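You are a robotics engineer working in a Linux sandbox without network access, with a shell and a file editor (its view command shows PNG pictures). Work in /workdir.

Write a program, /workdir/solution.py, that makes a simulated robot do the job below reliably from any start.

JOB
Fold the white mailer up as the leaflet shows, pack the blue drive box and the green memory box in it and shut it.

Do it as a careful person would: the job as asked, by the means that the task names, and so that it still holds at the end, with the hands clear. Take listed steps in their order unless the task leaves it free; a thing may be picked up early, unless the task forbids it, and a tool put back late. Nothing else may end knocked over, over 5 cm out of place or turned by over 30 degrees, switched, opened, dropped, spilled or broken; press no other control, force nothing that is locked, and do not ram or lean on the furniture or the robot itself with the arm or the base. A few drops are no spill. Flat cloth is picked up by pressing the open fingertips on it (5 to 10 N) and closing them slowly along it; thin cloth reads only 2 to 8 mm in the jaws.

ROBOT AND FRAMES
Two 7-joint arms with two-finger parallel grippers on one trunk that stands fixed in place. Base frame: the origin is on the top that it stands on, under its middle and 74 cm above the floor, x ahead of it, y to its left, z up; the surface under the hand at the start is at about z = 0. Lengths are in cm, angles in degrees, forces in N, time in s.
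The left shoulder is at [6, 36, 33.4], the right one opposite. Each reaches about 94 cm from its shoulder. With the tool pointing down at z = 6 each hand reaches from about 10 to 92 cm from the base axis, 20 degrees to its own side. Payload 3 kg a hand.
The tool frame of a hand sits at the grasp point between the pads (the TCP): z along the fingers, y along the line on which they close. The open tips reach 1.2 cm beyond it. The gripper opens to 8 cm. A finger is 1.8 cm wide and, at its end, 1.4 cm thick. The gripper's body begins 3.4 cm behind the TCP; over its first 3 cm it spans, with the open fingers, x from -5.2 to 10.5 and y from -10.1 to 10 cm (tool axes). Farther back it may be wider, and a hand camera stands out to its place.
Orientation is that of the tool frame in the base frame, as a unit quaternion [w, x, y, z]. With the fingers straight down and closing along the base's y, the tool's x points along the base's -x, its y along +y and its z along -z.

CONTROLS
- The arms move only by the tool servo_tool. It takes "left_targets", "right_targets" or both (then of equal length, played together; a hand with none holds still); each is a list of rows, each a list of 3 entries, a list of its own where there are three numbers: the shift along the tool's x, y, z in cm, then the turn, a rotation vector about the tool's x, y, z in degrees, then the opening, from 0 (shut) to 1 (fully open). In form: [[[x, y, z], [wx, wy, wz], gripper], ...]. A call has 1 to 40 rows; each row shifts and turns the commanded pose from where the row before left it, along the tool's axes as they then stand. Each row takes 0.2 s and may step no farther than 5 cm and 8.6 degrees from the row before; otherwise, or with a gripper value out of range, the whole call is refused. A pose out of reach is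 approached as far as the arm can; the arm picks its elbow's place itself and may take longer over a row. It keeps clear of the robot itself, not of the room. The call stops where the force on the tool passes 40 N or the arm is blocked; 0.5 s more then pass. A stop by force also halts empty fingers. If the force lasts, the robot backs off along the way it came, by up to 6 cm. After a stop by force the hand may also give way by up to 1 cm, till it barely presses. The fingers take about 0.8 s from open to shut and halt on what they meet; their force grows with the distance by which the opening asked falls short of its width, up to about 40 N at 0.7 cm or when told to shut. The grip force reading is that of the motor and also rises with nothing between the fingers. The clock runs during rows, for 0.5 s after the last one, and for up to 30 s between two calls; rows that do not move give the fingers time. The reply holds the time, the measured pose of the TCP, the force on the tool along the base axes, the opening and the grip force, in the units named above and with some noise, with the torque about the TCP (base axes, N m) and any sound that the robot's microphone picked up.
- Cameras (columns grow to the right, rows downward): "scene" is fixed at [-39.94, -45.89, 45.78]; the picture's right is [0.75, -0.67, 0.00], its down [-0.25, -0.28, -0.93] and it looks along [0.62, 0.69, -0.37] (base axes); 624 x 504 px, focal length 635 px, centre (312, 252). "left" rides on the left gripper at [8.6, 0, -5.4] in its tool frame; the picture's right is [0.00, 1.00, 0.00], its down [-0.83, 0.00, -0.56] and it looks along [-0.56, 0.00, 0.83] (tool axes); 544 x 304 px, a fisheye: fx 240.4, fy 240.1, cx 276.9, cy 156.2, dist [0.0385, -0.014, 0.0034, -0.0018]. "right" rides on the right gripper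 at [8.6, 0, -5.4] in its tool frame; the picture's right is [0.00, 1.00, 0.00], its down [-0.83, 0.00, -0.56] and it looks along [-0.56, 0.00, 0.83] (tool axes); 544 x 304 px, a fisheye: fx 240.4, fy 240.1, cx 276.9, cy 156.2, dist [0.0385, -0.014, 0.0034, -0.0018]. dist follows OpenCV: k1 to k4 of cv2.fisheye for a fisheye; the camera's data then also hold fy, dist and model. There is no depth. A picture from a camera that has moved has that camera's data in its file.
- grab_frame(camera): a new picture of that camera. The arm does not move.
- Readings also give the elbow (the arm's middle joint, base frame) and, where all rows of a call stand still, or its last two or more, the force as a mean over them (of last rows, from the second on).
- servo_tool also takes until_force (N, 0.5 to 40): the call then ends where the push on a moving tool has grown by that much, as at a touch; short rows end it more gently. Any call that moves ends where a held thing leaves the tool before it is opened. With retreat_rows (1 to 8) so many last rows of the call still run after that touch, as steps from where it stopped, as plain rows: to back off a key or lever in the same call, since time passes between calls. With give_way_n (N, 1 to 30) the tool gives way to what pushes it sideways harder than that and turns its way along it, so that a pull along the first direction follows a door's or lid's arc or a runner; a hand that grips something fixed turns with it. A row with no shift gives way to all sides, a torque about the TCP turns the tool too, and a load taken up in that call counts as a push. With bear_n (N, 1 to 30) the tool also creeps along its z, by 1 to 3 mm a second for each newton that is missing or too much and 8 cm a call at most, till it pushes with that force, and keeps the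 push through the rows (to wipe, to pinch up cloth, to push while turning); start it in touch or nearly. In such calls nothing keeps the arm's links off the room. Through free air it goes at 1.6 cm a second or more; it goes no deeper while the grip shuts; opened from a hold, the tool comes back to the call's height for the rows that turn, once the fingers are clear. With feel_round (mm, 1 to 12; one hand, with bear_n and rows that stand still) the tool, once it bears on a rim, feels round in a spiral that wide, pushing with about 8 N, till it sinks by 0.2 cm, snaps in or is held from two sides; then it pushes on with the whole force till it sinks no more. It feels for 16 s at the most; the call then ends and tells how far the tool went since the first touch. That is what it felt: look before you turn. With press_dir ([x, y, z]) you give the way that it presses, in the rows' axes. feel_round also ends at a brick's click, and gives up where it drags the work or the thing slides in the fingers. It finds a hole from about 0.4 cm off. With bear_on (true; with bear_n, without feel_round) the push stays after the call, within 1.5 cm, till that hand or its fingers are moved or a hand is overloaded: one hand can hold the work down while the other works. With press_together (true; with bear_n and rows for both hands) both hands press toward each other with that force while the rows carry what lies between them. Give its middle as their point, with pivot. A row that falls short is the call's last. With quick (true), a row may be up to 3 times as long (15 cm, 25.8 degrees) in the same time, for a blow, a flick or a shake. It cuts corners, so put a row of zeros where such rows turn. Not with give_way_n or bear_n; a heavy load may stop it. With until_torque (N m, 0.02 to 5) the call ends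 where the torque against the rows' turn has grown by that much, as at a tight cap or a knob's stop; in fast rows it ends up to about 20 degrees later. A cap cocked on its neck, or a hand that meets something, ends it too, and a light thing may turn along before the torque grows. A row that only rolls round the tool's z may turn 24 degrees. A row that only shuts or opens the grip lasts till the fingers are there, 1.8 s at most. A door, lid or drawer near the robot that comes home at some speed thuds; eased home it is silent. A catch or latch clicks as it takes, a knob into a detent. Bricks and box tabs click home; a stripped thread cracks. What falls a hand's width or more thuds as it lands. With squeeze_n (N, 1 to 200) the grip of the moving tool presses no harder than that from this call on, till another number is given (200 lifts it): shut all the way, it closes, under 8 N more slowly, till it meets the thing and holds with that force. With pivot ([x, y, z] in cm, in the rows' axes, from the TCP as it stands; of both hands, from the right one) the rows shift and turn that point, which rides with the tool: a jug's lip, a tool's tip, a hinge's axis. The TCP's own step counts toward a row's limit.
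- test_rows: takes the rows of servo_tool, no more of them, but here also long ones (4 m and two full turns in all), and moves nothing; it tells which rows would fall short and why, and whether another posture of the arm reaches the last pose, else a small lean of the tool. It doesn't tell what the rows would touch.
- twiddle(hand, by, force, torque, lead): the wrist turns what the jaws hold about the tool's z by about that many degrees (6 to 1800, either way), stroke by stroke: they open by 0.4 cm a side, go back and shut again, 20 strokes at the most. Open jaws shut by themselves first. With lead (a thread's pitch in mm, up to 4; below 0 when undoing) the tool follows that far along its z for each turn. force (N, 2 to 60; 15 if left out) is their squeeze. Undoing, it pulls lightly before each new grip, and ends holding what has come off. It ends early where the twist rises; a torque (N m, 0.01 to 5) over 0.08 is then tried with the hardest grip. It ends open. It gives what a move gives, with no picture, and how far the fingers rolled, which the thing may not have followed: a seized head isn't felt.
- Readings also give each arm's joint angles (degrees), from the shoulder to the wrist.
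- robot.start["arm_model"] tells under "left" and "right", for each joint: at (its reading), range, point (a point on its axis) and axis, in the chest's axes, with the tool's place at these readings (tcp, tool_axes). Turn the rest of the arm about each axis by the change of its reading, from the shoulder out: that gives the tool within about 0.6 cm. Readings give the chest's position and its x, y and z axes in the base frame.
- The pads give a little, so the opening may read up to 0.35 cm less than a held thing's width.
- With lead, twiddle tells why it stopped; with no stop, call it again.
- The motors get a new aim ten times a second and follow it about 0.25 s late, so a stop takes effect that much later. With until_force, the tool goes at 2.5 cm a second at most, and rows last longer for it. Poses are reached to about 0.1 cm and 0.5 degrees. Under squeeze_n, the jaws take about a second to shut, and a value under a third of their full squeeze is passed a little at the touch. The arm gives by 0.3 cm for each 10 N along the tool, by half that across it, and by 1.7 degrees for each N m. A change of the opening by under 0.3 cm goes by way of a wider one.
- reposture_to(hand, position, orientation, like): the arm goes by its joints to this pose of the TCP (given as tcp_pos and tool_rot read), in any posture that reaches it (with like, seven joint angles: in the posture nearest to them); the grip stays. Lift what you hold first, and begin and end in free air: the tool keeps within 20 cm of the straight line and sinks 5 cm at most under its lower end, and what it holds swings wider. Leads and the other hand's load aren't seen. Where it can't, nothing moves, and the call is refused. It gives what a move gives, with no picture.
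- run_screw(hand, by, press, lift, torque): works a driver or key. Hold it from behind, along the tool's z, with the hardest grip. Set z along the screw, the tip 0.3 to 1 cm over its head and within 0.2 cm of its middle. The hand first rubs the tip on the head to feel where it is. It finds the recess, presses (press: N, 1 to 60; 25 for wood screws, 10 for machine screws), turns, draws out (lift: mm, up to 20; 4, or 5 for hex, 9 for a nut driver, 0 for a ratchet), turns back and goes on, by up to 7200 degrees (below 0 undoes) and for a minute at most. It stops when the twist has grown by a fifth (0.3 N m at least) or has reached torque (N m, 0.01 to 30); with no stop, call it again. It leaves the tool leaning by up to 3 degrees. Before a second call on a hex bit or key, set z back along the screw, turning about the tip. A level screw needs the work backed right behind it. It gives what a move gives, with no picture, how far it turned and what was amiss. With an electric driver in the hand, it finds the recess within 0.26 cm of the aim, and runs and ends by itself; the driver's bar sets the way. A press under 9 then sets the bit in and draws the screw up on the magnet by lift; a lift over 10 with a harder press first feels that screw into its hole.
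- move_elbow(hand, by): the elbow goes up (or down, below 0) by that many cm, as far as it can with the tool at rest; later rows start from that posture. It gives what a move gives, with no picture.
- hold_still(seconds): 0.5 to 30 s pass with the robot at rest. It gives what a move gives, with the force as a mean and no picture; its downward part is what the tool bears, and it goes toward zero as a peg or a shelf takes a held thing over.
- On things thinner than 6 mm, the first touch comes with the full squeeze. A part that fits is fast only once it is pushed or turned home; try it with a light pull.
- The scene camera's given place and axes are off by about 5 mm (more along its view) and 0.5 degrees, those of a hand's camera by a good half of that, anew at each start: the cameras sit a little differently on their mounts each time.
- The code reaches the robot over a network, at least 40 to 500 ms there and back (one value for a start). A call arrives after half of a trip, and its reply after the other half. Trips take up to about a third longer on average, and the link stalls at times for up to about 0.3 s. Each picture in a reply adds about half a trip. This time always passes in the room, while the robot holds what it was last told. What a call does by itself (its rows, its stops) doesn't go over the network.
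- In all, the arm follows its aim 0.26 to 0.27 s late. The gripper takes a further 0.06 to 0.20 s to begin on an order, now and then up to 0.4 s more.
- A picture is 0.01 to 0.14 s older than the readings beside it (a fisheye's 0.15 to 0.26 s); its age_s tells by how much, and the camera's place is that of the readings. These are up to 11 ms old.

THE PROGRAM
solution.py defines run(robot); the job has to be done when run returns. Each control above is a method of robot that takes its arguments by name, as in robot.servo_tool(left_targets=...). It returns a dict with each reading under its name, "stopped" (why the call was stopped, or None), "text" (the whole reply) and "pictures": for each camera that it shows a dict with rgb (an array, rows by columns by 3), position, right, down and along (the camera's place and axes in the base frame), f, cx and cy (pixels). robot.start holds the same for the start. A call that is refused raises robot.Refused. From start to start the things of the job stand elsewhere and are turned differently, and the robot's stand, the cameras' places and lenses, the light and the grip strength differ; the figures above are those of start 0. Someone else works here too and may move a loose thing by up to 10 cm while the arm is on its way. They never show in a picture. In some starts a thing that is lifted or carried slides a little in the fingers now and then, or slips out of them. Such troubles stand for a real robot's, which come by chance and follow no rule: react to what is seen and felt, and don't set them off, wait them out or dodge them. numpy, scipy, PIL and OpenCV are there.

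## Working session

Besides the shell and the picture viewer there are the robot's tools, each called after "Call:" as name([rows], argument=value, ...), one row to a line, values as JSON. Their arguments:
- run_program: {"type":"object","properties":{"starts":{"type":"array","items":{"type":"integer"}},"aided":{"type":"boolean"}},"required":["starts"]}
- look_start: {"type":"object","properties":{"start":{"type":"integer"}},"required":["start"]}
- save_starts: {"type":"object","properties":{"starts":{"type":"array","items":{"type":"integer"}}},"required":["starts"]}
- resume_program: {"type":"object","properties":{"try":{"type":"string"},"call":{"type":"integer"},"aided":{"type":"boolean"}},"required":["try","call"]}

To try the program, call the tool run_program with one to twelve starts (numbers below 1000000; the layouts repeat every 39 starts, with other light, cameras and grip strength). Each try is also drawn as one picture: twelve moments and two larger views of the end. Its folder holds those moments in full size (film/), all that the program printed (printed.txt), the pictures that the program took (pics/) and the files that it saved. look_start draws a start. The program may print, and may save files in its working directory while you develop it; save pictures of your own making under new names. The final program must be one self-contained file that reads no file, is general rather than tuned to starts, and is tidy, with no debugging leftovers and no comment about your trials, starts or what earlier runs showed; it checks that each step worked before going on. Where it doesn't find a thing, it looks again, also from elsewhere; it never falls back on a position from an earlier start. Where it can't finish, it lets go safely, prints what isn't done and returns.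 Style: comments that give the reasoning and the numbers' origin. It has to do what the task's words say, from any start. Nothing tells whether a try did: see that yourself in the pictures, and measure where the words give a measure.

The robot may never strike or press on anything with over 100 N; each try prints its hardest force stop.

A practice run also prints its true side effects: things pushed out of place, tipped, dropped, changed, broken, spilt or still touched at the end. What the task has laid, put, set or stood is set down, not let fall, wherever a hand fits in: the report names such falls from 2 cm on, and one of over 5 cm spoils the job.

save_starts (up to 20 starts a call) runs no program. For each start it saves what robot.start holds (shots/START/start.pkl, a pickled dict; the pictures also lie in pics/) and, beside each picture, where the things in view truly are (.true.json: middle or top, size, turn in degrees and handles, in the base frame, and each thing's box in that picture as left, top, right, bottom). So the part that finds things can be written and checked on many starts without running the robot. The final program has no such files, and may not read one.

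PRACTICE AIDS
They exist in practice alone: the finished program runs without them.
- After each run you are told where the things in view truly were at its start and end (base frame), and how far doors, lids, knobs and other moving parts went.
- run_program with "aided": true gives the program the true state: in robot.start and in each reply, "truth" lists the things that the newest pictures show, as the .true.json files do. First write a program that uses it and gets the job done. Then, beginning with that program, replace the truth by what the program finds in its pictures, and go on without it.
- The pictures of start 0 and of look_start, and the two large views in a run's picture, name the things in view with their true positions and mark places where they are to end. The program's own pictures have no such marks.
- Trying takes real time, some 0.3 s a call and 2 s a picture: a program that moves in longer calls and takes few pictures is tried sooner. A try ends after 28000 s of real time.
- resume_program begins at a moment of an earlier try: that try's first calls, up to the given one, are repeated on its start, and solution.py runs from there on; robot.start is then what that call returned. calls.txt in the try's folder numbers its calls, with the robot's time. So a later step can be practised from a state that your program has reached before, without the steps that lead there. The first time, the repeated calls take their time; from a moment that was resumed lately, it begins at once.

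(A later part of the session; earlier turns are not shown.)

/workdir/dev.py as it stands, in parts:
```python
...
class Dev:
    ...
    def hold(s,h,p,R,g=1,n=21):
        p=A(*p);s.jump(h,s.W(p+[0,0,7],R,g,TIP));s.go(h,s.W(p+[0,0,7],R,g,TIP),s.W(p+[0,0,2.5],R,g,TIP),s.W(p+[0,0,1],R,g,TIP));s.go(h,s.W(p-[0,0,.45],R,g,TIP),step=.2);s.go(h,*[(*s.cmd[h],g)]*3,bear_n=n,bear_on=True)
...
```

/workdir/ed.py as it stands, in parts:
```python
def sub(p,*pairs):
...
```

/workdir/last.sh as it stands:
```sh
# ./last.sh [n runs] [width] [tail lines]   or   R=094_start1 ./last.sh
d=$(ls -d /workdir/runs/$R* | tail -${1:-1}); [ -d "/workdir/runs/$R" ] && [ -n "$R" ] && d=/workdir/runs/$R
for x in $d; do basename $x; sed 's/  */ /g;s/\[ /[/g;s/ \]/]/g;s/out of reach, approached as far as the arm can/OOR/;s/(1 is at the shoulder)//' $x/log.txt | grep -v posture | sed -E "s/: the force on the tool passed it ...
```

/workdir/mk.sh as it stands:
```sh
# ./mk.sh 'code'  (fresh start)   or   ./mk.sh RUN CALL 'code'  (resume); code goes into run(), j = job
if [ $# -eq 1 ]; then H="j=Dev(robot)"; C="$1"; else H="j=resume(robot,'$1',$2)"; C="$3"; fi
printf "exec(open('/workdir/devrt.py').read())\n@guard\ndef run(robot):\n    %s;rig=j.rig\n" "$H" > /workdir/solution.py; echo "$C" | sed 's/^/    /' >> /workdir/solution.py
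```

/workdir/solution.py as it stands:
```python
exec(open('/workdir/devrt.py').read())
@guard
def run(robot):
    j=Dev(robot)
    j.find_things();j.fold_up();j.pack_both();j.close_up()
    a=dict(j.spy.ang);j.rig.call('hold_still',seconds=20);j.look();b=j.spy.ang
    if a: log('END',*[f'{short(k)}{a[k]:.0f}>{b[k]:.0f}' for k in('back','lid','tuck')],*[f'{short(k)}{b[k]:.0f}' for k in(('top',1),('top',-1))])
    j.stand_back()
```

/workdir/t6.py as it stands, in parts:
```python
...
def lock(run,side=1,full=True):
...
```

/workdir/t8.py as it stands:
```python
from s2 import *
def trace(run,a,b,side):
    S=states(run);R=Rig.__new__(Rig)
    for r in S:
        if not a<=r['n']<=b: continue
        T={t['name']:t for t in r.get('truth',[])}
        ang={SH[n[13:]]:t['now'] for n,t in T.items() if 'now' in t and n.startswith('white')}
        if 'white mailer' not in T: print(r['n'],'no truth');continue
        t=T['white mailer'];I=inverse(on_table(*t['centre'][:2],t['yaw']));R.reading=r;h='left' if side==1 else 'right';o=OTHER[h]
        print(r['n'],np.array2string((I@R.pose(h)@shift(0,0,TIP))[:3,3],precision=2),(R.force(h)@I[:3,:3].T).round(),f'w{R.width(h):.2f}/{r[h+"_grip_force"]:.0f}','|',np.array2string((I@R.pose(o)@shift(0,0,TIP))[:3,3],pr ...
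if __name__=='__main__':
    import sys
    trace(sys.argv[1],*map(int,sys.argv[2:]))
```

```bash
cd /workdir && for s in 1105 1106 1108 1109; do R=139_start$s ./last.sh 1 150 | grep -E "start|ro[0-9]" | head -4; done
```

```text
139_start1105
178 t521 L2.2 see [27. -9.8 109.5] ro24 | rt7
201 t580 L2.2 l22:0.48 see [26.5 -9.7 106.2] F84 B84 L4 ro90 rt90 ri90 | lbe79 L-1
139_start1106
165 t513 L2.9 see [31.8 -9.6 109.5] ro24 | rt8
189 t578 L2.8 l22:0.39 see [31.3 -9.2 106.3] F84 B84 L4 ro90 rt90 ri90 | lfe77 lbe77 L-1
139_start1108
160 t497 L2.2 see [27.1 -9.8 109.8] ro25 | rt7
183 t556 L2.2 l22:0.39 see [26.6 -9.5 106.7] F84 B84 L4 ro90 rt90 ri90 | true [0.1 0.3 0.3] lbe79 L-0
139_start1109
152 t448 L2.7 see [30. -9.7 99.8] ro25 | rt5
175 t512 L2.8 l24:0.52 see [29.5 -9.4 96.2] F84 B84 L4 ro90 rt90 ri90 | true [-0.1 -0. 0.8] L-0 lbe80
4:ears hinge x=8.5 to 13.35; outer hinge 8.83, top 14.73, inner 15.4 to 20.9 (+tabs 21.15); slots x=8.08,|y|1.7..3.9
6:Families: A yaw~-90 (lid away, centre x4-14,|y|8-19, leaflet centre x45-58, 42x19x26.5 leaning back); B yaw~+90 (lid to post, table edge x~41, leaflet behind). Flat blank may lie UNDER post (r5 at origin)/arm bases.
```

```bash
cd /workdir && python3 t8.py 139_start1108 152 180 1; echo; python3 t8.py 139_start1109 143 172 1 | tail -22
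```

```text
152 [15.38 -0.31 10.95] [0. 0. 0.] w0.00/34 | [-16.6   0.    0.4] [-3.  3. 22.] B0 F0 rbe79 rfe81 ro49 rt20 ri11 z0.2 yaw110.0 0 
153 [23.34 -0.25 10.89] [-0.  0.  1.] w0.00/34 | [-16.6   0.    0.4] [-3.  2. 22.] B0 F43 rbe79 rfe81 ro22 rt7 ri0 z0.2 yaw110.0 0 
154 [23.32 -0.25 10.87] [ 0.  1. -0.] w0.00/34 | [-16.6   0.1   0.7] [-0.  1.  1.] B0 F43 rbe79 rfe81 ro22 rt7 ri0 z0.2 yaw110.0 0 
155 [23.31 -0.24 10.87] [-1. -0.  0.] w0.00/34 | [-16.5  -0.    4.8] [1. 1. 0.] B0 F43 rbe79 rfe81 ro22 rt7 ri0 z0.2 yaw110.0 0 
156 [23.31 -0.24 10.87] [ 0.  0. -0.] w0.00/34 | [-33.4   8.6  35.7] [-0.  0.  0.] B41 F43 rbe79 rfe81 ro22 rt7 ri0 z0.2 yaw110.0 0 
157 [13.94 -8.69 15.71] [ 0. -0.  0.] w0.00/34 | [-33.4   8.6  35.7] [-0. -1.  0.] B41 F43 rbe79 rfe81 ro22 rt7 ri0 z0.2 yaw110.0 0 
159 [-3.26  2.28 26.7 ] [-1.  0. -0.] w0.00/34 | [-33.4   8.6  35.7] [-0.  0.  1.] B41 F43 rbe79 rfe81 ro0 rt0 ri0 z0.2 yaw110.0 0 
161 [23.73 -0.35  8.23] [-0.  0. -0.] w0.00/34 | [-33.4   8.6  35.7] [ 0. -0.  1.] B41 F43 rbe79 rfe81 ro22 rt7 ri0 z0.2 yaw110.0 0 
162 [23.72 -0.36  8.24] [ 0. -0.  0.] w0.00/34 | [-14.3  -1.4   5. ] [ 0. -0.  0.] B0 F43 rbe79 rfe81 ro22 rt7 ri0 z0.2 yaw110.0 0 
163 [23.72 -0.35  8.24] [-0. -0.  0.] w0.00/34 | [-7.8  1.2 10.4] [-1.  0.  1.] B41 F43 rbe0 rfe0 ro22 rt7 ri0 z0.2 yaw110.0 0 
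164 [23.72 -0.36  8.25] [0. 1. 0.] w0.00/34 | [-7.7  1.3  7.6] [-2. -0. 14.] B41 F43 rbe0 rfe0 ro22 rt7 ri0 z0.3 yaw110.0 0 
165 [23.72 -0.36  8.25] [ 0.  1. -0.] w0.00/34 | [-7.7 -0.5  7. ] [-2. -3. 24.] B55 F42 rbe0 rfe0 ro22 rt7 ri0 z0.2 yaw110.0 0 
166 [23.72 -0.36  8.25] [-0.  1. -0.] w0.00/34 | [-7.8  0.2  5.4] [-2. -2. 21.] B86 F86 rbe0 rfe0 ro22 rt7 ri0 z0.2 yaw110.0 0 
167 [ 7.87 -0.41  6.39] [-0.  0.  2.] w4.98/0 | [-7.7  0.1  5.3] [-1. -2. 20.] B0 F86 rbe89 rfe89 ro85 rt82 ri13 z0.2 yaw110.0 0 
168 [ 7.12 -0.49  2.32] [-2. -1.  1.] w4.18/1 | [-7.8  0.1  5.3] [-0. -3. 21.] B87 F86 rbe89 rfe89 ro88 rt98 ri44 z0.2 yaw110.0 0 
169 [ 8.46 -0.46  2.51] [-6. -1.  1.] w0.88/44 | [-7.4  0.1  5.3] [-2. -1. 20.] B0 F87 rbe90 rfe90 ro90 rt68 ri112 z0.2 yaw110.0 0 
170 [ 8.42 -0.4   2.38] [-4.  0.  3.] w1.12/6 | [-7.6  0.1  5.3] [-1. -0. 19.] B0 F88 rbe90 rfe90 ro90 rt70 ri107 z0.2 yaw110.0 0 
171 [ 8.51 -0.42  1.86] [ 3. -0. 15.] w0.92/12 | [-7.7  0.1  5.3] [-2. -1. 19.] B0 F88 rbe90 rfe90 ro90 rt80 ri100 z0.2 yaw110.0 2 
172 [ 8.52 -0.42  1.66] [ 5.  1. 16.] w0.92/12 | [-7.7  0.1  5.3] [ 0. -1. 18.] B89 F88 rbe90 rfe90 ro90 rt80 ri100 z0.2 yaw110.0 0 
173 [ 8.52 -0.42  1.66] [ 3. -1. 20.] w0.92/12 | [-7.7  0.1  5.3] [-2.  0. 19.] B89 F88 rbe90 rfe90 ro90 rt80 ri100 z0.2 yaw110.0 0 
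174 [ 8.38 -0.39  1.53] [ 5. -0. 20.] w1.22/0 | [-7.7  0.1  5.3] [-1.  1. 19.] B89 F88 rbe90 rfe90 ro90 rt90 ri90 z0.2 yaw110.0 0 
175 [ 8.39 -0.38  1.53] [ 6.  1. 22.] w1.22/0 | [-7.7  0.1  5.3] [-1. -0. 18.] B89 F88 rbe90 rfe90 ro90 rt90 ri90 z0.2 yaw110.0 0 
176 [ 8.48 -0.43  8.05] [ 0. -1. -1.] w3.04/0 | [-7.7  0.1  5.3] [-2. -1. 19.] B0 F0 rbe90 rfe89 ro90 rt89 ri90 z0.2 yaw110.0 0 
177 [ 8.44 -0.43  8.04] [ 1.  0. -0.] w3.04/0 | [-7.7  0.1  5.7] [-1.  0.  0.] B87 F0 rbe89 rfe89 ro90 rt89 ri90 z0.2 yaw110.0 0 
178 [ 7.97 -0.58  8.04] [ 1.  1. -0.] w3.04/0 | [-8.2  0.1 10.4] [ 0. -0.  1.] B0 F84 rbe89 rfe89 ro90 rt89 ri90 z0.2 yaw107.0 0 
179 [ 7.99 -0.59  8.04] [-1.  0. -0.] w3.04/0 | [-15.2  -2.4   7.4] [ 1. -1.  0.] B0 F0 rbe89 rfe89 ro90 rt89 ri90 z0.2 yaw107.0 0 
180 [ 7.97 -0.56  8.04] [ 1.  1. -0.] w3.04/0 | [-34.2   6.2  35.7] [ 0. -1. -1.] B87 F84 rbe89 rfe89 ro90 rt89 ri90 z0.2 yaw107.0 0 

149 [14.03 -8.8  15.8 ] [0. 1. 0.] w0.01/28 | [-33.8   5.5  35.7] [-1. -1.  1.] B40 F42 rbe80 rfe81 ro22 rt5 ri0 z0.2 yaw100.0 0 
151 [ 3.51  0.42 26.7 ] [0. 0. 0.] w0.01/28 | [-33.8   5.5  35.7] [-0. -0.  1.] B40 F42 rbe80 rfe81 ro22 rt5 ri0 z0.2 yaw100.0 0 
153 [23.94 -0.37  8.27] [1. 1. 1.] w0.01/29 | [-33.8   5.5  35.7] [ 0. -1.  0.] B40 F42 rbe80 rfe81 ro22 rt5 ri0 z0.2 yaw100.0 0 
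154 [23.92 -0.36  8.24] [-0.  1.  0.] w0.01/29 | [-36.4  -5.4  10. ] [-0.  1. -0.] B40 F42 rbe80 rfe81 ro22 rt5 ri0 z0.2 yaw100.0 0 
155 [23.92 -0.36  8.24] [ 0.  0. -0.] w0.01/28 | [-7.6  1.2 10.4] [ 0.  0. -0.] B40 F42 rbe0 rfe0 ro22 rt5 ri0 z0.2 yaw100.0 0 
156 [23.92 -0.36  8.25] [ 1. -1. -1.] w0.01/29 | [-7.7  1.4  7.7] [-0.  0. 12.] B40 F42 rbe0 rfe0 ro22 rt5 ri0 z0.2 yaw100.0 0 
157 [23.92 -0.36  8.25] [ 0. -1. -0.] w0.01/29 | [-7.6 -0.4  7. ] [-1. -2. 19.] B55 F42 rbe0 rfe0 ro22 rt5 ri0 z0.2 yaw100.0 0 
158 [23.92 -0.36  8.25] [-0.  1. -0.] w0.01/28 | [-7.6  0.1  5.3] [-2.  1. 16.] B88 F86 rbe0 rfe0 ro22 rt5 ri0 z0.2 yaw100.0 0 
159 [23.92 -0.36  8.25] [-0.  1. -1.] w0.01/29 | [-7.6  0.1  5.3] [-3. -1. 20.] B89 F87 rbe0 rfe0 ro22 rt5 ri0 z0.2 yaw100.0 0 
160 [ 7.93 -0.41  6.32] [-0. -1.  2.] w5.00/0 | [-7.6  0.1  5.3] [ 0. -1. 19.] B0 F87 rbe89 rfe89 ro86 rt82 ri12 z0.2 yaw100.0 0 
161 [ 7.18 -0.35  2.31] [-2. -0.  0.] w4.24/1 | [-7.6  0.1  5.3] [-1. -0. 19.] B89 F87 rbe89 rfe89 ro89 rt98 ri44 z0.2 yaw100.0 0 
162 [ 8.51 -0.38  2.56] [ 3.  1. 11.] w0.94/37 | [-7.6  0.1  5.3] [-1.  1. 19.] B0 F87 rbe90 rfe90 ro90 rt77 ri103 z0.2 yaw100.0 0 
163 [ 8.51 -0.36  2.24] [ 1. -1.  0.] w1.20/0 | [-7.6  0.1  5.3] [-1. -0. 19.] B0 F87 rbe90 rfe90 ro90 rt78 ri101 z0.2 yaw100.0 0 
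164 [ 8.49 -0.36  2.22] [ 4.  5. 22.] w0.94/23 | [-7.6  0.1  5.3] [-2. -1. 20.] B0 F87 rbe90 rfe90 ro90 rt80 ri100 z0.2 yaw100.0 2 
165 [ 8.44 -0.39  1.64] [ 0.  1. 11.] w1.25/0 | [-7.6  0.1  5.3] [-1. -1. 19.] B89 F87 rbe90 rfe90 ro90 rt83 ri96 z0.2 yaw100.0 0 
166 [ 8.36 -0.38  1.55] [ 1.  4. 20.] w1.25/0 | [-7.6  0.1  5.3] [-1.  0. 19.] B89 F87 rbe90 rfe90 ro90 rt89 ri91 z0.2 yaw100.0 0 
167 [ 8.35 -0.38  1.54] [ 4.  2. 23.] w1.25/0 | [-7.6  0.1  5.3] [-1. -1. 19.] B89 F87 rbe90 rfe90 ro90 rt90 ri90 z0.2 yaw100.0 0 
168 [ 8.58 -0.42  8.  ] [-0. -1.  1.] w3.03/0 | [-7.6  0.1  5.3] [-1. -0. 19.] B89 F0 rbe90 rfe89 ro90 rt90 ri90 z0.2 yaw100.0 0 
169 [ 8.56 -0.41  7.98] [-0.  0. -0.] w3.03/0 | [-7.7  0.1  5.6] [ 0. -0.  2.] B87 F0 rbe89 rfe89 ro90 rt90 ri90 z0.2 yaw100.0 0 
170 [ 8.22 -0.42  7.97] [-1. -0.  0.] w3.03/0 | [-8.2  0.5 10.3] [-0.  1.  0.] B0 F84 rbe89 rfe89 ro90 rt90 ri90 z0.2 yaw97.0 0 
171 [ 8.22 -0.43  7.97] [-0.  0.  1.] w3.03/0 | [-12.1   0.4  11.2] [ 0.  1. -0.] B0 F0 rbe89 rfe89 ro90 rt90 ri90 z0.2 yaw97.0 0 
172 [ 8.25 -0.45  7.96] [-0.  1. -0.] w3.03/0 | [-16.1   0.9   6.9] [ 1.  0. -1.] B0 F0 rbe89 rfe89 ro90 rt90 ri90 z0.2 yaw97.0 0 
```

```bash
cd /workdir && cp -r src src_139 && cat ed.py && python3 - <<'E'
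from ed import sub
sub('g_strokes','''    # Walls that are held past upright wedge the strip, so the last tries are made without the hold.
    again = lock + [at(6.56, 2.3, 1.2, 0, alone=True)] + lock * 3
    stroke += lock + [way._replace(spare=True) for way in again]
    return stroke + [at(5.66, z, 3, 0, 1.5) for z in (2.3, 2.3, 2.3, 8.5)]
''','''    # If the last crease has taken most of the bend, the top has to be pressed flat while the tabs
    # are off the bottom.  Walls that are held past upright wedge the strip, so the last tries are
    # made without the hold.
    flatten = [at(4.8, 2.3, 3, 0)] * 3 + [at(4.8, 1.4, 3, 0, 0.15, 24)]
    again = flatten + lock + [at(6.56, 2.3, 1.2, 0, alone=True)] + lock * 3
    stroke += lock + [way._replace(spare=True) for way in again]
    # A strip that has not locked would spring against jaws less wide, and be lifted by them.
    return stroke + [at(3.16, z, 8, 0, 1.5) for z in (2.3, 2.3, 2.3, 2.3, 11)]
''')
E
./mk.sh 139_start1107 164 'j.look([{}],[("outer",1)]);roll_test(j,1);j.look()'
```

```text
def sub(p,*pairs):
    p='/workdir/src/'+p+'.py' if '/' not in p else p;s=open(p).read()
    for a,b in zip(pairs[::2],pairs[1::2]):
        if isinstance(a,tuple):
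            i=s.index(a[0]);k=s.index(a[1],i) if a[1] else len(s);s=s[:i]+b+s[k:]
        else:
            assert s.count(a)==1,(s.count(a),a);s=s.replace(a,b)
    open(p,'w').write(s)
```

Call:
resume_program(try="139_start1107", call=164, aided=true)

```text
start 1107: the program ran to its end; ended at 557 s after 61 calls; force stops 1, the hardest at 40 N; side effects: none; picture: runs/140_start1107/film.png
truly, at the start (base frame, cm): white mailer middle [21.4, -5.7, 0.2], turned 71.0 degrees; blue drive box middle [27.0, -27.7, 0.8], turned 28.0 degrees; white mailer inside top [21.0, -5.6, 0.3], turned 71.0 degrees; green memory box middle [20.3, 21.6, 0.8], turned -174.0 degrees; white mailer left front ear middle [25.6, -18.7, 0.2], turned to -0.0 degrees (shut 90.0, open 0.0); white mailer right front ear middle [32.7, 1.9, 0.2], turned to -0.0 degrees (shut 90.0, open 0.0)
truly, at the end (base frame, cm): white mailer middle [28.0, -9.1, 0.2], turned 106.0 degrees; blue drive box middle [28.7, -58.0, 0.8], turned 180.0 degrees; white mailer inside top [27.6, -9.2, 0.3], turned 106.0 degrees; green memory box middle [32.0, 27.0, 0.8], turned 90.0 degrees; white mailer left front ear middle [35.6, -16.3, 3.8], turned to 75.7 degrees (shut 90.0, open 0.0); white mailer left back ear middle [25.1, -19.3, 3.8], turned to 76.7 degrees (shut 90.0, open 0.0); white mailer left lid wing middle [18.3, -22.2, 8.4], turned to 1.2 degrees (shut 90.0, open 0.0); white mailer front wall middle [34.8, -7.1, 2.5], turned to 52.9 degrees (shut 90.0, open 0.0); white mailer lid middle [15.5, -12.7, 8.3], turned to 0.6 degrees (shut 90.0, open 0.0); white mailer left outer wall middle [31.3, -20.4, 0.2], turned to 0.3 degrees (shut 90.0, open 0.0); white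 mailer tuck flap middle [10.5, -14.1, 14.1], turned to 1.4 degrees (shut 90.0, open 0.0); white mailer left wall top middle [32.2, -23.6, 0.2], turned to -0.2 degrees (shut 90.0, open 0.0); white mailer right inner wall middle [25.2, 0.4, 6.7], turned to 67.7 degrees (shut 90.0, open 0.0); white mailer left inner wall middle [33.1, -26.7, 0.2], turned to 0.2 degrees (shut 90.0, open 0.0); white mailer back wall middle [20.8, -11.1, 2.3], turned to 46.9 degrees (shut 90.0, open 0.0); white mailer right front ear middle [30.5, 0.9, 3.8], turned to 82.0 degrees (shut 90.0, open 0.0)
truly, parts that move: white mailer left front ear turns from 90 (shut) to 0 (open) degrees: -0 at the start, -0 to 143.5 on the way, 75.7 at the end; white mailer right front ear turns from 90 (shut) to 0 (open) degrees: -0 at the start, -0 to 143.4 on the way, 82 at the end; white mailer left inner wall turns from 90 (shut) to 0 (open) degrees: 0 at the start, 0 to 1 on the way, 0.2 at the end; white mailer right inner wall turns from 90 (shut) to 0 (open) degrees: 0 at the start, 0 to 124.7 on the way, 67.7 at the end; white mailer right back ear turns from 90 (shut) to 0 (open) degrees: 0 at the start, 0 to 142.2 on the way, 81.2 at the end; white mailer right wall top turns from 90 (shut) to 0 (open) degrees: 0 at the start, 0 to 75.2 on the way, 36 at the end; white mailer right outer wall turns from 90 (shut) to 0 (open) degrees: -0 at the start, -0 to 90.6 on the way, 51.9 at the end; white mailer right lid wing turns from 90 (shut) to 0 (open) degrees: 0 at the start, -2.2 to 0.1 on the way, -1.2 at the end
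```

```bash
cd /workdir && python3 t8.py 140_start1107 176 222 1
```

```text
176 [ 7.95 -0.26  6.33] [0. 2. 2.] w4.96/0 | [-7.6  0.   5.2] [-1.  0. 19.] B0 F0 rbe89 rfe89 ro88 rt32 ri67 z0.2 yaw111.0 0 
177 [ 7.13 -0.31  2.39] [-2.  0.  0.] w4.22/1 | [-7.6  0.   5.2] [-1. -0. 19.] B91 F90 rbe89 rfe89 ro87 rt28 ri114 z0.2 yaw111.0 0 
178 [ 8.44 -0.33  2.42] [-1. -0. -1.] w0.90/22 | [-7.7 -0.   5.1] [-1.  1. 18.] B0 F91 rbe90 rfe90 ro90 rt55 ri124 z0.2 yaw111.0 0 
179 [ 8.3  -0.34  2.37] [-4.  2.  1.] w1.31/3 | [-7.7 -0.   5.2] [-2.  0. 19.] B0 F91 rbe90 rfe90 ro90 rt48 ri125 z0.2 yaw111.0 0 
180 [ 8.53 -0.28  1.87] [ 7. -0. 14.] w0.94/10 | [-7.7  0.1  5.1] [-2.  1. 19.] B0 F91 rbe90 rfe90 ro90 rt59 ri120 z0.2 yaw111.0 0 
181 [ 8.53 -0.28  1.85] [ 9. -0. 24.] w0.94/10 | [-7.7  0.1  5.1] [-2.  1. 19.] B0 F91 rbe90 rfe90 ro90 rt61 ri119 z0.2 yaw111.0 0 
182 [ 8.34 -0.31  1.76] [ 2. -2. 21.] w1.34/4 | [-7.7  0.1  5.2] [-2.  0. 19.] B91 F91 rbe90 rfe90 ro90 rt70 ri105 z0.2 yaw111.0 0 
183 [ 7.58 -0.26  1.78] [ 1.  3. 14.] w3.09/3 | [-7.6  0.   5.1] [-2. -0. 20.] B91 F91 rbe89 rfe89 ro88 rt69 ri87 z0.2 yaw111.0 0 
184 [ 7.56 -0.26  1.72] [ 2.  5. 21.] w3.11/4 | [-7.6  0.   5.1] [-1. -0. 19.] B91 F91 rbe89 rfe89 ro88 rt75 ri80 z0.2 yaw111.0 0 
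185 [ 7.85 -0.33  1.98] [0. 1. 0.] w2.45/1 | [-7.6  0.   5.3] [-1. -1. 11.] B90 F89 rbe89 rfe89 ro89 rt61 ri101 z0.2 yaw111.0 0 stopped in
186 [ 7.84 -0.34  1.99] [-0.  0.  0.] w2.45/1 | [-7.6  0.   5.1] [-2.  2. 23.] B91 F91 rbe89 rfe89 ro89 rt60 ri101 z0.2 yaw111.0 0 
187 [ 8.43 -0.34  2.37] [-3.  1. -2.] w0.87/28 | [-7.7  0.   5.1] [-3.  1. 23.] B0 F91 rbe90 rfe90 ro90 rt60 ri120 z0.3 yaw111.0 0 
188 [ 8.49 -0.37  2.24] [-1.  2. -0.] w1.20/1 | [-7.7  0.   5.1] [-2.  1. 22.] B0 F91 rbe90 rfe90 ro90 rt61 ri117 z0.2 yaw111.0 0 
189 [ 8.5  -0.39  1.88] [ 5.  2. 17.] w0.89/14 | [-7.7  0.   5.1] [-1.  0. 22.] B0 F91 rbe90 rfe90 ro90 rt61 ri118 z0.2 yaw111.0 0 
190 [ 8.49 -0.39  1.85] [ 5.  1. 19.] w0.89/14 | [-7.7  0.   5.1] [-2.  1. 24.] B0 F91 rbe90 rfe90 ro90 rt62 ri118 z0.2 yaw111.0 0 
191 [ 8.44 -0.36  1.78] [ 1.  1. 11.] w1.21/0 | [-7.7  0.   5.1] [-2. -0. 23.] B0 F91 rbe90 rfe90 ro90 rt67 ri110 z0.2 yaw111.0 0 
192 [ 8.4  -0.33  1.74] [ 5.  3. 27.] w1.21/0 | [-7.7  0.   5.1] [-2.  1. 23.] B0 F91 rbe90 rfe90 ro90 rt69 ri108 z0.2 yaw111.0 0 
193 [ 8.49 -0.39  2.26] [-1. -1. -1.] w1.24/1 | [-7.8  0.1  5.1] [-3.  2. 21.] B0 F91 rbe90 rfe90 ro90 rt67 ri111 z0.3 yaw111.0 0 
194 [ 8.49 -0.37  2.27] [-1. -1. -1.] w1.20/1 | [-7.8 -0.   5.5] [ 0. -0.  5.] B0 F88 rbe90 rfe90 ro90 rt65 ri113 z0.3 yaw111.0 0 
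195 [ 8.8  -0.42  2.27] [-2. -1.  1.] w1.20/1 | [-7.6  1.5 10.1] [-2. -0. -3.] B81 F81 rbe90 rfe90 ro90 rt61 ri118 z0.8 yaw112.0 0 
196 [ 8.56 -0.01  2.41] [3. 1. 1.] w0.91/28 | [-7.9  1.4 10.1] [-2. -1. -0.] B80 F80 rbe90 rfe90 ro90 rt58 ri122 z0.6 yaw110.0 0 
197 [8.23 0.06 2.39] [ 4. -0.  3.] w1.41/6 | [-8.2  1.2 10.2] [-3.  0.  1.] B80 F80 rbe90 rfe90 ro90 rt51 ri121 z0.2 yaw109.0 0 
198 [ 8.41 -0.02  1.9 ] [ 4.  4. 14.] w1.16/8 | [-8.1  1.  10.2] [-4.  0.  2.] B80 F80 rbe90 rfe90 ro90 rt55 ri121 z0.2 yaw109.0 0 
199 [ 8.4  -0.03  1.88] [ 6.  3. 23.] w1.15/8 | [-8.1  1.  10.2] [-5.  0.  1.] B80 F80 rbe90 rfe90 ro90 rt56 ri120 z0.2 yaw109.0 0 
200 [ 8.37 -0.03  1.86] [ 6.  1. 20.] w1.27/2 | [-8.1  1.  10.2] [-4.  1.  1.] B81 F80 rbe90 rfe90 ro90 rt58 ri118 z0.2 yaw109.0 0 
201 [ 8.38 -0.02  1.85] [ 6.  1. 21.] w1.28/3 | [-8.1  1.  10.2] [-3. -0. -0.] B81 F81 rbe90 rfe90 ro90 rt60 ri116 z0.2 yaw109.0 0 
202 [8.54 0.27 2.31] [ 4. -1. -2.] w0.89/28 | [-8.1  1.3 10.2] [-6.  1.  1.] B80 F80 rbe90 rfe90 ro90 rt58 ri121 z0.5 yaw109.0 0 
203 [8.18 0.16 2.33] [ 4. -1.  1.] w1.45/6 | [-8.3  1.3 10.2] [-2.  1.  1.] B79 F79 rbe90 rfe90 ro90 rt51 ri121 z0.2 yaw109.0 0 
204 [8.38 0.09 1.91] [ 6.  0. 15.] w1.19/10 | [-8.2  1.2 10.2] [-5.  1.  1.] B80 F80 rbe90 rfe90 ro90 rt54 ri121 z0.2 yaw109.0 0 
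205 [8.37 0.1  1.89] [ 9. -1. 24.] w1.19/10 | [-8.2  1.2 10.2] [-6. -0.  2.] B80 F80 rbe90 rfe90 ro90 rt55 ri121 z0.2 yaw109.0 0 
206 [8.38 0.11 1.84] [ 7. -0. 18.] w1.18/1 | [-8.2  1.2 10.2] [-5. -1. -0.] B81 F81 rbe90 rfe90 ro90 rt59 ri117 z0.2 yaw109.0 0 
207 [8.34 0.1  1.81] [ 6.  0. 20.] w1.24/0 | [-8.2  1.2 10.2] [-5. -1. -1.] B81 F81 rbe91 rfe91 ro91 rt63 ri114 z0.2 yaw109.0 0 
208 [8.54 0.33 2.27] [ 6. -1.  0.] w0.89/28 | [-8.1  1.4 10.2] [-6.  1.  2.] B81 F80 rbe90 rfe90 ro90 rt59 ri121 z0.4 yaw109.0 0 
209 [8.25 0.36 2.29] [ 3. -0.  0.] w1.45/6 | [-8.2  1.5 10.2] [-4.  0.  1.] B80 F79 rbe90 rfe90 ro90 rt52 ri120 z0.2 yaw109.0 0 
210 [8.34 0.2  1.92] [ 9. -0. 17.] w1.16/11 | [-8.2  1.4 10.2] [-4.  0.  2.] B80 F80 rbe90 rfe90 ro90 rt55 ri121 z0.2 yaw109.0 0 
211 [8.37 0.3  1.92] [10.  1. 21.] w1.15/11 | [-8.2  1.5 10.2] [-5.  0.  2.] B80 F80 rbe90 rfe90 ro90 rt56 ri121 z0.2 yaw109.0 0 
212 [8.3  0.32 1.88] [ 6. -2. 20.] w1.28/4 | [-8.2  1.4 10.2] [-4.  0.  1.] B80 F80 rbe90 rfe90 ro90 rt57 ri118 z0.2 yaw109.0 0 
213 [8.39 0.3  1.86] [ 6. -2. 22.] w1.29/4 | [-8.1  1.4 10.2] [-6.  1.  2.] B81 F81 rbe90 rfe90 ro90 rt59 ri116 z0.2 yaw109.0 0 
214 [ 8.23  1.63 10.95] [-0.  0. -0.] w7.98/0 | [-8.2  1.9 10.2] [-0. -0. -0.] B47 F0 rbe81 rfe82 ro52 rt36 ri68 z0.2 yaw106.0 0 
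215 [ 8.22  1.58 10.95] [0. 0. 1.] w7.98/0 | [-8.2  1.8 11. ] [1. 0. 0.] B47 F0 rbe81 rfe82 ro52 rt36 ri68 z0.2 yaw106.0 0 
216 [ 8.21  1.6  10.95] [-1. -0. -1.] w7.98/0 | [-8.2  1.8 10.1] [ 0. -0.  0.] B47 F0 rbe81 rfe82 ro52 rt36 ri68 z0.2 yaw106.0 0 
217 [ 8.23  1.58 10.95] [-0.  0.  0.] w7.98/0 | [-13.9   3.9   7.9] [-0.  1.  0.] B0 F0 rbe81 rfe82 ro52 rt36 ri68 z0.2 yaw106.0 0 
218 [ 8.22  1.61 10.95] [ 1.  1. -1.] w7.98/0 | [-34.2   7.3  35.7] [0. 1. 1.] B47 F53 rbe81 rfe82 ro52 rt36 ri68 z0.2 yaw106.0 0 
219 [-3.7   3.14 26.74] [1. 0. 0.] w7.98/0 | [-34.2   7.3  35.7] [ 0. -1. -1.] B47 F53 rbe81 rfe82 ro0 rt36 ri68 z0.2 yaw106.0 0 
221 [ 4.55 -7.99 26.74] [ 0. -1.  0.] w7.98/0 | [-34.2   7.3  35.7] [ 0. -0. -0.] B47 F53 rbe81 rfe82 ro52 rt36 ri68 z0.2 yaw106.0 0 
```

```bash
cd /workdir && ls runs/140_start1107/job* && cp runs/140_start1107/job168.pkl runs/140_start1107/job182.pkl; ./mk.sh 140_start1107 182 'h="left";down=vec(0,0,-1)
def S(t): log(t,rig.clicks,f"w{rig.width(h):.2f}",rig.force(h).round(),round(rig.pose(h)[2,3]-TIP,2),*[round(j.spy.ang[n,1]) for n in ("outer","top","inner")])
def jaws(o,sq,n=8): rig.play(h,[rig.aim[h]._replace(opening=o,squeeze=sq)]*n)
rig.aim[h]=rig.aim[h]._replace(opening=1.2)
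S("start");rig.feel(h,down,24);S("24")
jaws(0,10);S("pinch10");rig.feel(h,down,24);S("24")
rig.feel(h,down,32);S("32")
jaws(1.2,24,4);S("open");rig.feel(h,down,32);S("32")
jaws(0,10);S("pinch10");rig.feel(h,down,32);S("32")
jaws(1.2,24,4);S("open");rig.feel(h,down,32);S("32")
jaws(0,20);S("pinch20");rig.feel(h,down,32);S("32")
jaws(1.2,24,4);S("open");rig.feel(h,down,32);S("32")'
```

```text
runs/140_start1107/job168.pkl
runs/140_start1107/job225.pkl
```

Call:
resume_program(try="140_start1107", call=182, aided=true)

```text
start 1107: the program ran to its end; ended at 517 s after 20 calls; force stops 3, the hardest at 42 N; side effects: mailer left front ear is still touched; mailer left back ear is still touched; mailer right side is still touched; mailer right roll is still touched; picture: runs/141_start1107/film.png
truly, at the start (base frame, cm): white mailer middle [21.4, -5.7, 0.2], turned 71.0 degrees; blue drive box middle [27.0, -27.7, 0.8], turned 28.0 degrees; white mailer inside top [21.0, -5.6, 0.3], turned 71.0 degrees; green memory box middle [20.3, 21.6, 0.8], turned -174.0 degrees; white mailer left front ear middle [25.6, -18.7, 0.2], turned to -0.0 degrees (shut 90.0, open 0.0); white mailer right front ear middle [32.7, 1.9, 0.2], turned to -0.0 degrees (shut 90.0, open 0.0)
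truly, at the end (base frame, cm): white mailer middle [26.8, -9.7, 0.2], turned 111.0 degrees; blue drive box middle [28.7, -58.0, 0.8], turned 180.0 degrees; white mailer inside top [26.5, -9.8, 0.3], turned 111.0 degrees; green memory box middle [32.0, 27.0, 0.8], turned 90.0 degrees; white mailer right outer wall middle [23.7, -1.5, 3.1], turned to 90.0 degrees (shut 90.0, open 0.0); white mailer right inner wall middle [24.0, -2.3, 3.4], turned to 105.2 degrees (shut 90.0, open 0.0); white mailer right front ear middle [26.6, -0.7, 3.0], turned to 89.6 degrees (shut 90.0, open 0.0); white mailer right wall top middle [23.8, -1.8, 6.2], turned to 70.2 degrees (shut 90.0, open 0.0); white mailer right back ear middle [21.0, -2.8, 2.9], turned to 89.6 degrees (shut 90.0, open 0.0); white mailer left back ear middle [27.3, -19.2, 2.9], turned to 76.1 degrees (shut 90.0, open 0.0); white mailer left front ear middle [33.0, -17.0, 3.0], turned to 77.2 degrees (shut 90.0, open 0.0); white mailer left outer wall middle [31.1, -20.7, 0.2], turned to 0.6 degrees (shut 90.0, open 0.0); white mailer left lid wing middle [25.4, -20.8, 11.3], turned to 0.1 degrees (shut 90.0, open 0.0); white mailer left wall top middle [32.3, -23.8, 0.2], turned to -0.3 degrees (shut 90.0, open 0.0); white mailer front wall middle [31.9, -7.7, 3.1], turned to 89.6 degrees (shut 90.0, open 0.0); white mailer back wall middle [21.8, -11.6, 3.1], turned to 90.6 degrees (shut 90.0, open 0.0)
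truly, parts that move: white mailer left front ear turns from 90 (shut) to 0 (open) degrees: -0 at the start, -0 to 81.7 on the way, 77.2 at the end; white mailer right front ear turns from 90 (shut) to 0 (open) degrees: -0 at the start, -0 to 90.1 on the way, 89.6 at the end; white mailer tuck flap turns from 90 (shut) to 0 (open) degrees: -0 at the start, -0 to -0 on the way, -0 at the end; white mailer lid turns from 90 (shut) to 0 (open) degrees: -0.1 at the start, -0.5 to -0.1 on the way, -0.5 at the end; white mailer left lid wing turns from 90 (shut) to 0 (open) degrees: 0.1 at the start, 0.1 to 0.1 on the way, 0.1 at the end; white mailer left back ear turns from 90 (shut) to 0 (open) degrees: 80.5 at the start, 76.1 to 81.6 on the way, 76.1 at the end; white mailer back wall turns from 90 (shut) to 0 (open) degrees: 40.4 at the start, 40.4 to 91.4 on the way, 90.6 at the end; white mailer right lid wing turns from 90 (shut) to 0 (open) degrees: 0.1 at the start, -1.6 to 0.1 on the way, -1.2 at the end
```

```bash
cd /workdir && ./last.sh 1 150
```

```text
141_start1107
start 0 w1.31 [-0. 3. 20.] 1.75 90 70 105
24 0 w1.31 [0. 2. 24.] 1.75 90 70 104
pinch10 0 w1.34 [-0. 3. 24.] 1.74 90 71 104
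24 0 w1.34 [-0. 3. 24.] 1.74 90 71 104
32 0 w1.34 [-1. 5. 30.] 1.74 90 71 104
open 0 w1.23 [-0. -2. 1.] 1.82 90 66 110
 187>> stopped in row 4 (left hand) at 42 N
32 0 w1.36 [-1. 6. 29.] 1.74 90 71 105
pinch10 0 w1.27 [-2. 8. 29.] 1.74 90 70 105
32 0 w1.27 [-2. 8. 29.] 1.74 90 70 105
open 0 w1.22 [1. -1. 1.] 1.81 90 67 110
 193>> stopped in row 4 (left hand) at 42 N
32 0 w1.35 [-3. 5. 28.] 1.73 90 70 105
pinch20 0 w1.25 [-4. 6. 28.] 1.73 90 70 105
32 0 w1.25 [-4. 6. 28.] 1.73 90 70 105
open 0 w1.25 [0. -1. 1.] 1.8 90 68 110
 199>> stopped in row 4 (left hand) at 42 N
32 0 w1.34 [-3. 4. 29.] 1.76 90 70 105
```

```bash
cd /workdir && ./mk.sh 140_start1107 182 'h="left";down=vec(0,0,-1);F=j.mailer.frame
def S(t): log(t,rig.clicks,f"w{rig.width(h):.2f}",rig.force(h).round(),round(rig.pose(h)[2,3]-TIP,2),*[round(j.spy.ang[n,1]) for n in ("outer","top","inner")])
def at(x,z,o,*m,**n):
    w=tips((x,-.3,z),(-1,0,-1),attitude(1,-90,0),o,*m,**n);return w._replace(pose=F@w.pose)
def go(*w): rig.play(h,list(w))
go(*[at(5.1,2.3,2.5,1)]*3);S("open");go(at(5.1,1.4,2.5,.15));S("down");rig.feel(h,down,24);S("24");rig.feel(h,down,32);S("32")
go(*[rig.aim[h]]*10);S("dwell");rig.feel(h,down,32);S("32")
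for k in range(2):
    go(*[at(5.1,2.3,2.5,.3)]*3);S("up");go(at(6.8,2.3,0,squeeze=200),*[at(7.16,2.4,0,.2,squeeze=200)]*6);S("hard")
    go(*[at(6.56,2.3,1.2)]*2,*[at(7.16,2.3,0,squeeze=10)]*7);S("light");go(at(7.16,1.4,0,.15,squeeze=10));rig.feel(h,down,22);S("22")
    go(*[at(6.56,1.4,1.2)]*3);rig.feel(h,down,24);S("24")'
```

```text
(no output)
```

Call:
resume_program(try="140_start1107", call=182, aided=true)

```text
start 1107: the program ran to its end; ended at 515 s after 18 calls; force stops 0; side effects: mailer left front ear is still touched; mailer left back ear is still touched; mailer right roll is still touched; picture: runs/142_start1107/film.png
truly, at the start (base frame, cm): white mailer middle [21.4, -5.7, 0.2], turned 71.0 degrees; blue drive box middle [27.0, -27.7, 0.8], turned 28.0 degrees; white mailer inside top [21.0, -5.6, 0.3], turned 71.0 degrees; green memory box middle [20.3, 21.6, 0.8], turned -174.0 degrees; white mailer left front ear middle [25.6, -18.7, 0.2], turned to -0.0 degrees (shut 90.0, open 0.0); white mailer right front ear middle [32.7, 1.9, 0.2], turned to -0.0 degrees (shut 90.0, open 0.0)
truly, at the end (base frame, cm): white mailer middle [26.8, -9.7, 0.2], turned 111.0 degrees; blue drive box middle [28.7, -58.0, 0.8], turned 180.0 degrees; white mailer inside top [26.5, -9.9, 0.3], turned 111.0 degrees; green memory box middle [32.0, 27.0, 0.8], turned 90.0 degrees; white mailer right inner wall middle [23.9, -2.1, 3.2], turned to 91.2 degrees (shut 90.0, open 0.0); white mailer right outer wall middle [23.6, -1.5, 3.1], turned to 90.4 degrees (shut 90.0, open 0.0); white mailer right front ear middle [26.5, -0.7, 2.9], turned to 90.0 degrees (shut 90.0, open 0.0); white mailer right wall top middle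 [23.8, -1.9, 6.1], turned to 89.3 degrees (shut 90.0, open 0.0); white mailer right back ear middle [21.0, -2.9, 2.9], turned to 90.0 degrees (shut 90.0, open 0.0); white mailer left back ear middle [27.3, -19.2, 2.9], turned to 76.6 degrees (shut 90.0, open 0.0); white mailer left front ear middle [33.0, -17.0, 2.9], turned to 77.2 degrees (shut 90.0, open 0.0); white mailer left outer wall middle [31.2, -20.7, 0.2], turned to 0.6 degrees (shut 90.0, open 0.0); white mailer left lid wing middle [25.6, -20.8, 11.3], turned to 0.1 degrees (shut 90.0, open 0.0); white mailer front wall middle [31.8, -7.8, 3.1], turned to 90.5 degrees (shut 90.0, open 0.0); white mailer back wall middle [21.9, -11.7, 3.1], turned to 91.3 degrees (shut 90.0, open 0.0); white mailer right lid wing middle [18.4, -2.5, 11.3], turned to -1.4 degrees (shut 90.0, open 0.0)
truly, parts that move: white mailer left front ear turns from 90 (shut) to 0 (open) degrees: -0 at the start, -0 to 79.9 on the way, 77.2 at the end; white mailer right front ear turns from 90 (shut) to 0 (open) degrees: -0 at the start, -0 to 90.1 on the way, 90 at the end; white mailer right outer wall turns from 90 (shut) to 0 (open) degrees: 90 at the start, 88.8 to 90.4 on the way, 90.4 at the end; white mailer right inner wall turns from 90 (shut) to 0 (open) degrees: 104.6 at the start, 71.1 to 110 on the way, 91.2 at the end; white mailer right wall top turns from 90 (shut) to 0 (open) degrees: 70 at the start, 63.1 to 90.3 on the way, 89.3 at the end; white mailer right back ear turns from 90 (shut) to 0 (open) degrees: 89.5 at the start, 89.4 to 90.1 on the way, 90 at the end; white mailer left back ear turns from 90 (shut) to 0 (open) degrees: 77.2 at the start, 76.6 to 78.9 on the way, 76.6 at the end; white mailer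 left outer wall turns from 90 (shut) to 0 (open) degrees: 0.9 at the start, 0.6 to 0.9 on the way, 0.6 at the end
```

```bash
cd /workdir && ./last.sh 1 150
```

```text
142_start1107
open 0 w2.56 [0. 2. 6.] 1.85 90 63 99
down 0 w2.53 [-3. 4. 24.] 1.54 90 89 74
24 0 w2.53 [-3. 4. 24.] 1.54 90 89 74
32 0 w2.53 [-5. 5. 34.] 1.53 90 89 73
dwell 0 w2.53 [-4. 5. 34.] 1.53 90 90 71
32 0 w2.53 [-4. 5. 34.] 1.53 90 90 71
up 0 w2.55 [0. 0. 3.] 1.68 89 83 80
hard 0 w0.90 [4. -4. 2.] 1.79 90 70 110
light 0 w0.92 [-1. -2. 7.] 1.78 90 71 109
 191>> heard: click, click
22 2 w0.91 [-3. 0. 25.] 1.66 90 81 99
24 2 w1.23 [-2. -1. 25.] 1.54 90 90 90
up 2 w2.54 [-2. 0. 1.] 1.58 90 89 90
hard 2 w0.93 [2. -5. 1.] 1.7 90 90 91
light 2 w0.96 [0. -4. 1.] 1.64 90 88 92
22 2 w0.96 [-3. 2. 26.] 1.55 90 88 92
24 2 w1.25 [-1. 0. 23.] 1.55 90 89 91
```

```bash
cd /workdir && python3 - <<'E'
from ed import sub
sub('g_strokes','''    flatten = [at(4.8, 2.3, 3, 0)] * 3 + [at(4.8, 1.4, 3, 0, 0.15, 24)]
    again = flatten + lock + [at(6.56, 2.3, 1.2, 0, alone=True)] + lock * 3
''','''    flatten = lock[:3] + [at(5.1, 1.3, 2.5, 0, 0.15, 28), at(5.1, 2.3, 2.5, 0, 0.15)]
    again = flatten + lock + [at(6.56, 2.3, 1.2, 0, alone=True)] + (flatten + lock) * 3
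''')
E
./mk.sh 139_start1107 164 'j.look([{}],[("outer",1)]);roll_test(j,1);j.look()'
```

```text
(no output)
```

Call:
resume_program(try="139_start1107", call=164, aided=true)

```text
start 1107: the program ran to its end; ended at 526 s after 44 calls; force stops 0; side effects: none; picture: runs/143_start1107/film.png
truly, at the start (base frame, cm): white mailer middle [21.4, -5.7, 0.2], turned 71.0 degrees; blue drive box middle [27.0, -27.7, 0.8], turned 28.0 degrees; white mailer inside top [21.0, -5.6, 0.3], turned 71.0 degrees; green memory box middle [20.3, 21.6, 0.8], turned -174.0 degrees; white mailer left front ear middle [25.6, -18.7, 0.2], turned to -0.0 degrees (shut 90.0, open 0.0); white mailer right front ear middle [32.7, 1.9, 0.2], turned to -0.0 degrees (shut 90.0, open 0.0)
truly, at the end (base frame, cm): white mailer middle [26.5, -9.5, 0.2], turned 109.0 degrees; blue drive box middle [28.7, -58.0, 0.8], turned 180.0 degrees; white mailer inside top [26.1, -9.6, 0.3], turned 109.0 degrees; green memory box middle [32.0, 27.0, 0.8], turned 90.0 degrees; white mailer tuck flap middle [18.9, -12.0, 18.9], turned to -0.0 degrees (shut 90.0, open 0.0); white mailer left lid wing middle [23.1, -21.0, 11.2], turned to -1.0 degrees (shut 90.0, open 0.0); white mailer lid middle [20.0, -11.7, 11.2], turned to -0.5 degrees (shut 90.0, open 0.0); white mailer left front ear middle [32.4, -17.0, 3.1], turned to 76.9 degrees (shut 90.0, open 0.0); white mailer left back ear middle [26.1, -19.2, 3.2], turned to 76.1 degrees (shut 90.0, open 0.0); white mailer front wall middle [31.7, -7.7, 3.1], turned to 87.8 degrees (shut 90.0, open 0.0); white mailer left outer wall middle [30.3, -20.6, 0.2], turned to 0.1 degrees (shut 90.0, open 0.0); white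 mailer left wall top middle [31.3, -23.7, 0.2], turned to -0.3 degrees (shut 90.0, open 0.0); white mailer right lid wing middle [16.8, -2.3, 11.3], turned to 0.1 degrees (shut 90.0, open 0.0); white mailer back wall middle [21.0, -11.3, 3.1], turned to 82.5 degrees (shut 90.0, open 0.0); white mailer right wall top middle [23.7, -1.4, 6.1], turned to 78.8 degrees (shut 90.0, open 0.0); white mailer left inner wall middle [32.4, -26.8, 0.2], turned to 0.3 degrees (shut 90.0, open 0.0)
truly, parts that move: white mailer left front ear turns from 90 (shut) to 0 (open) degrees: -0 at the start, -0 to 82.8 on the way, 76.9 at the end; white mailer right front ear turns from 90 (shut) to 0 (open) degrees: -0 at the start, -0 to 90.9 on the way, 89.5 at the end; white mailer tuck flap turns from 90 (shut) to 0 (open) degrees: -0 at the start, -0 to -0 on the way, -0 at the end; white mailer lid turns from 90 (shut) to 0 (open) degrees: -0.1 at the start, -0.7 to -0.1 on the way, -0.5 at the end; white mailer left lid wing turns from 90 (shut) to 0 (open) degrees: 0.1 at the start, -1.4 to 0.1 on the way, -1 at the end; white mailer left back ear turns from 90 (shut) to 0 (open) degrees: 80.5 at the start, 75.5 to 81.7 on the way, 76.1 at the end; white mailer back wall turns from 90 (shut) to 0 (open) degrees: 40.4 at the start, 40.4 to 90.1 on the way, 82.5 at the end; white mailer right lid wing turns from 90 (shut) to 0 (open) degrees: 0.1 at the start, 0.1 to 0.1 on the way, 0.1 at the end
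```

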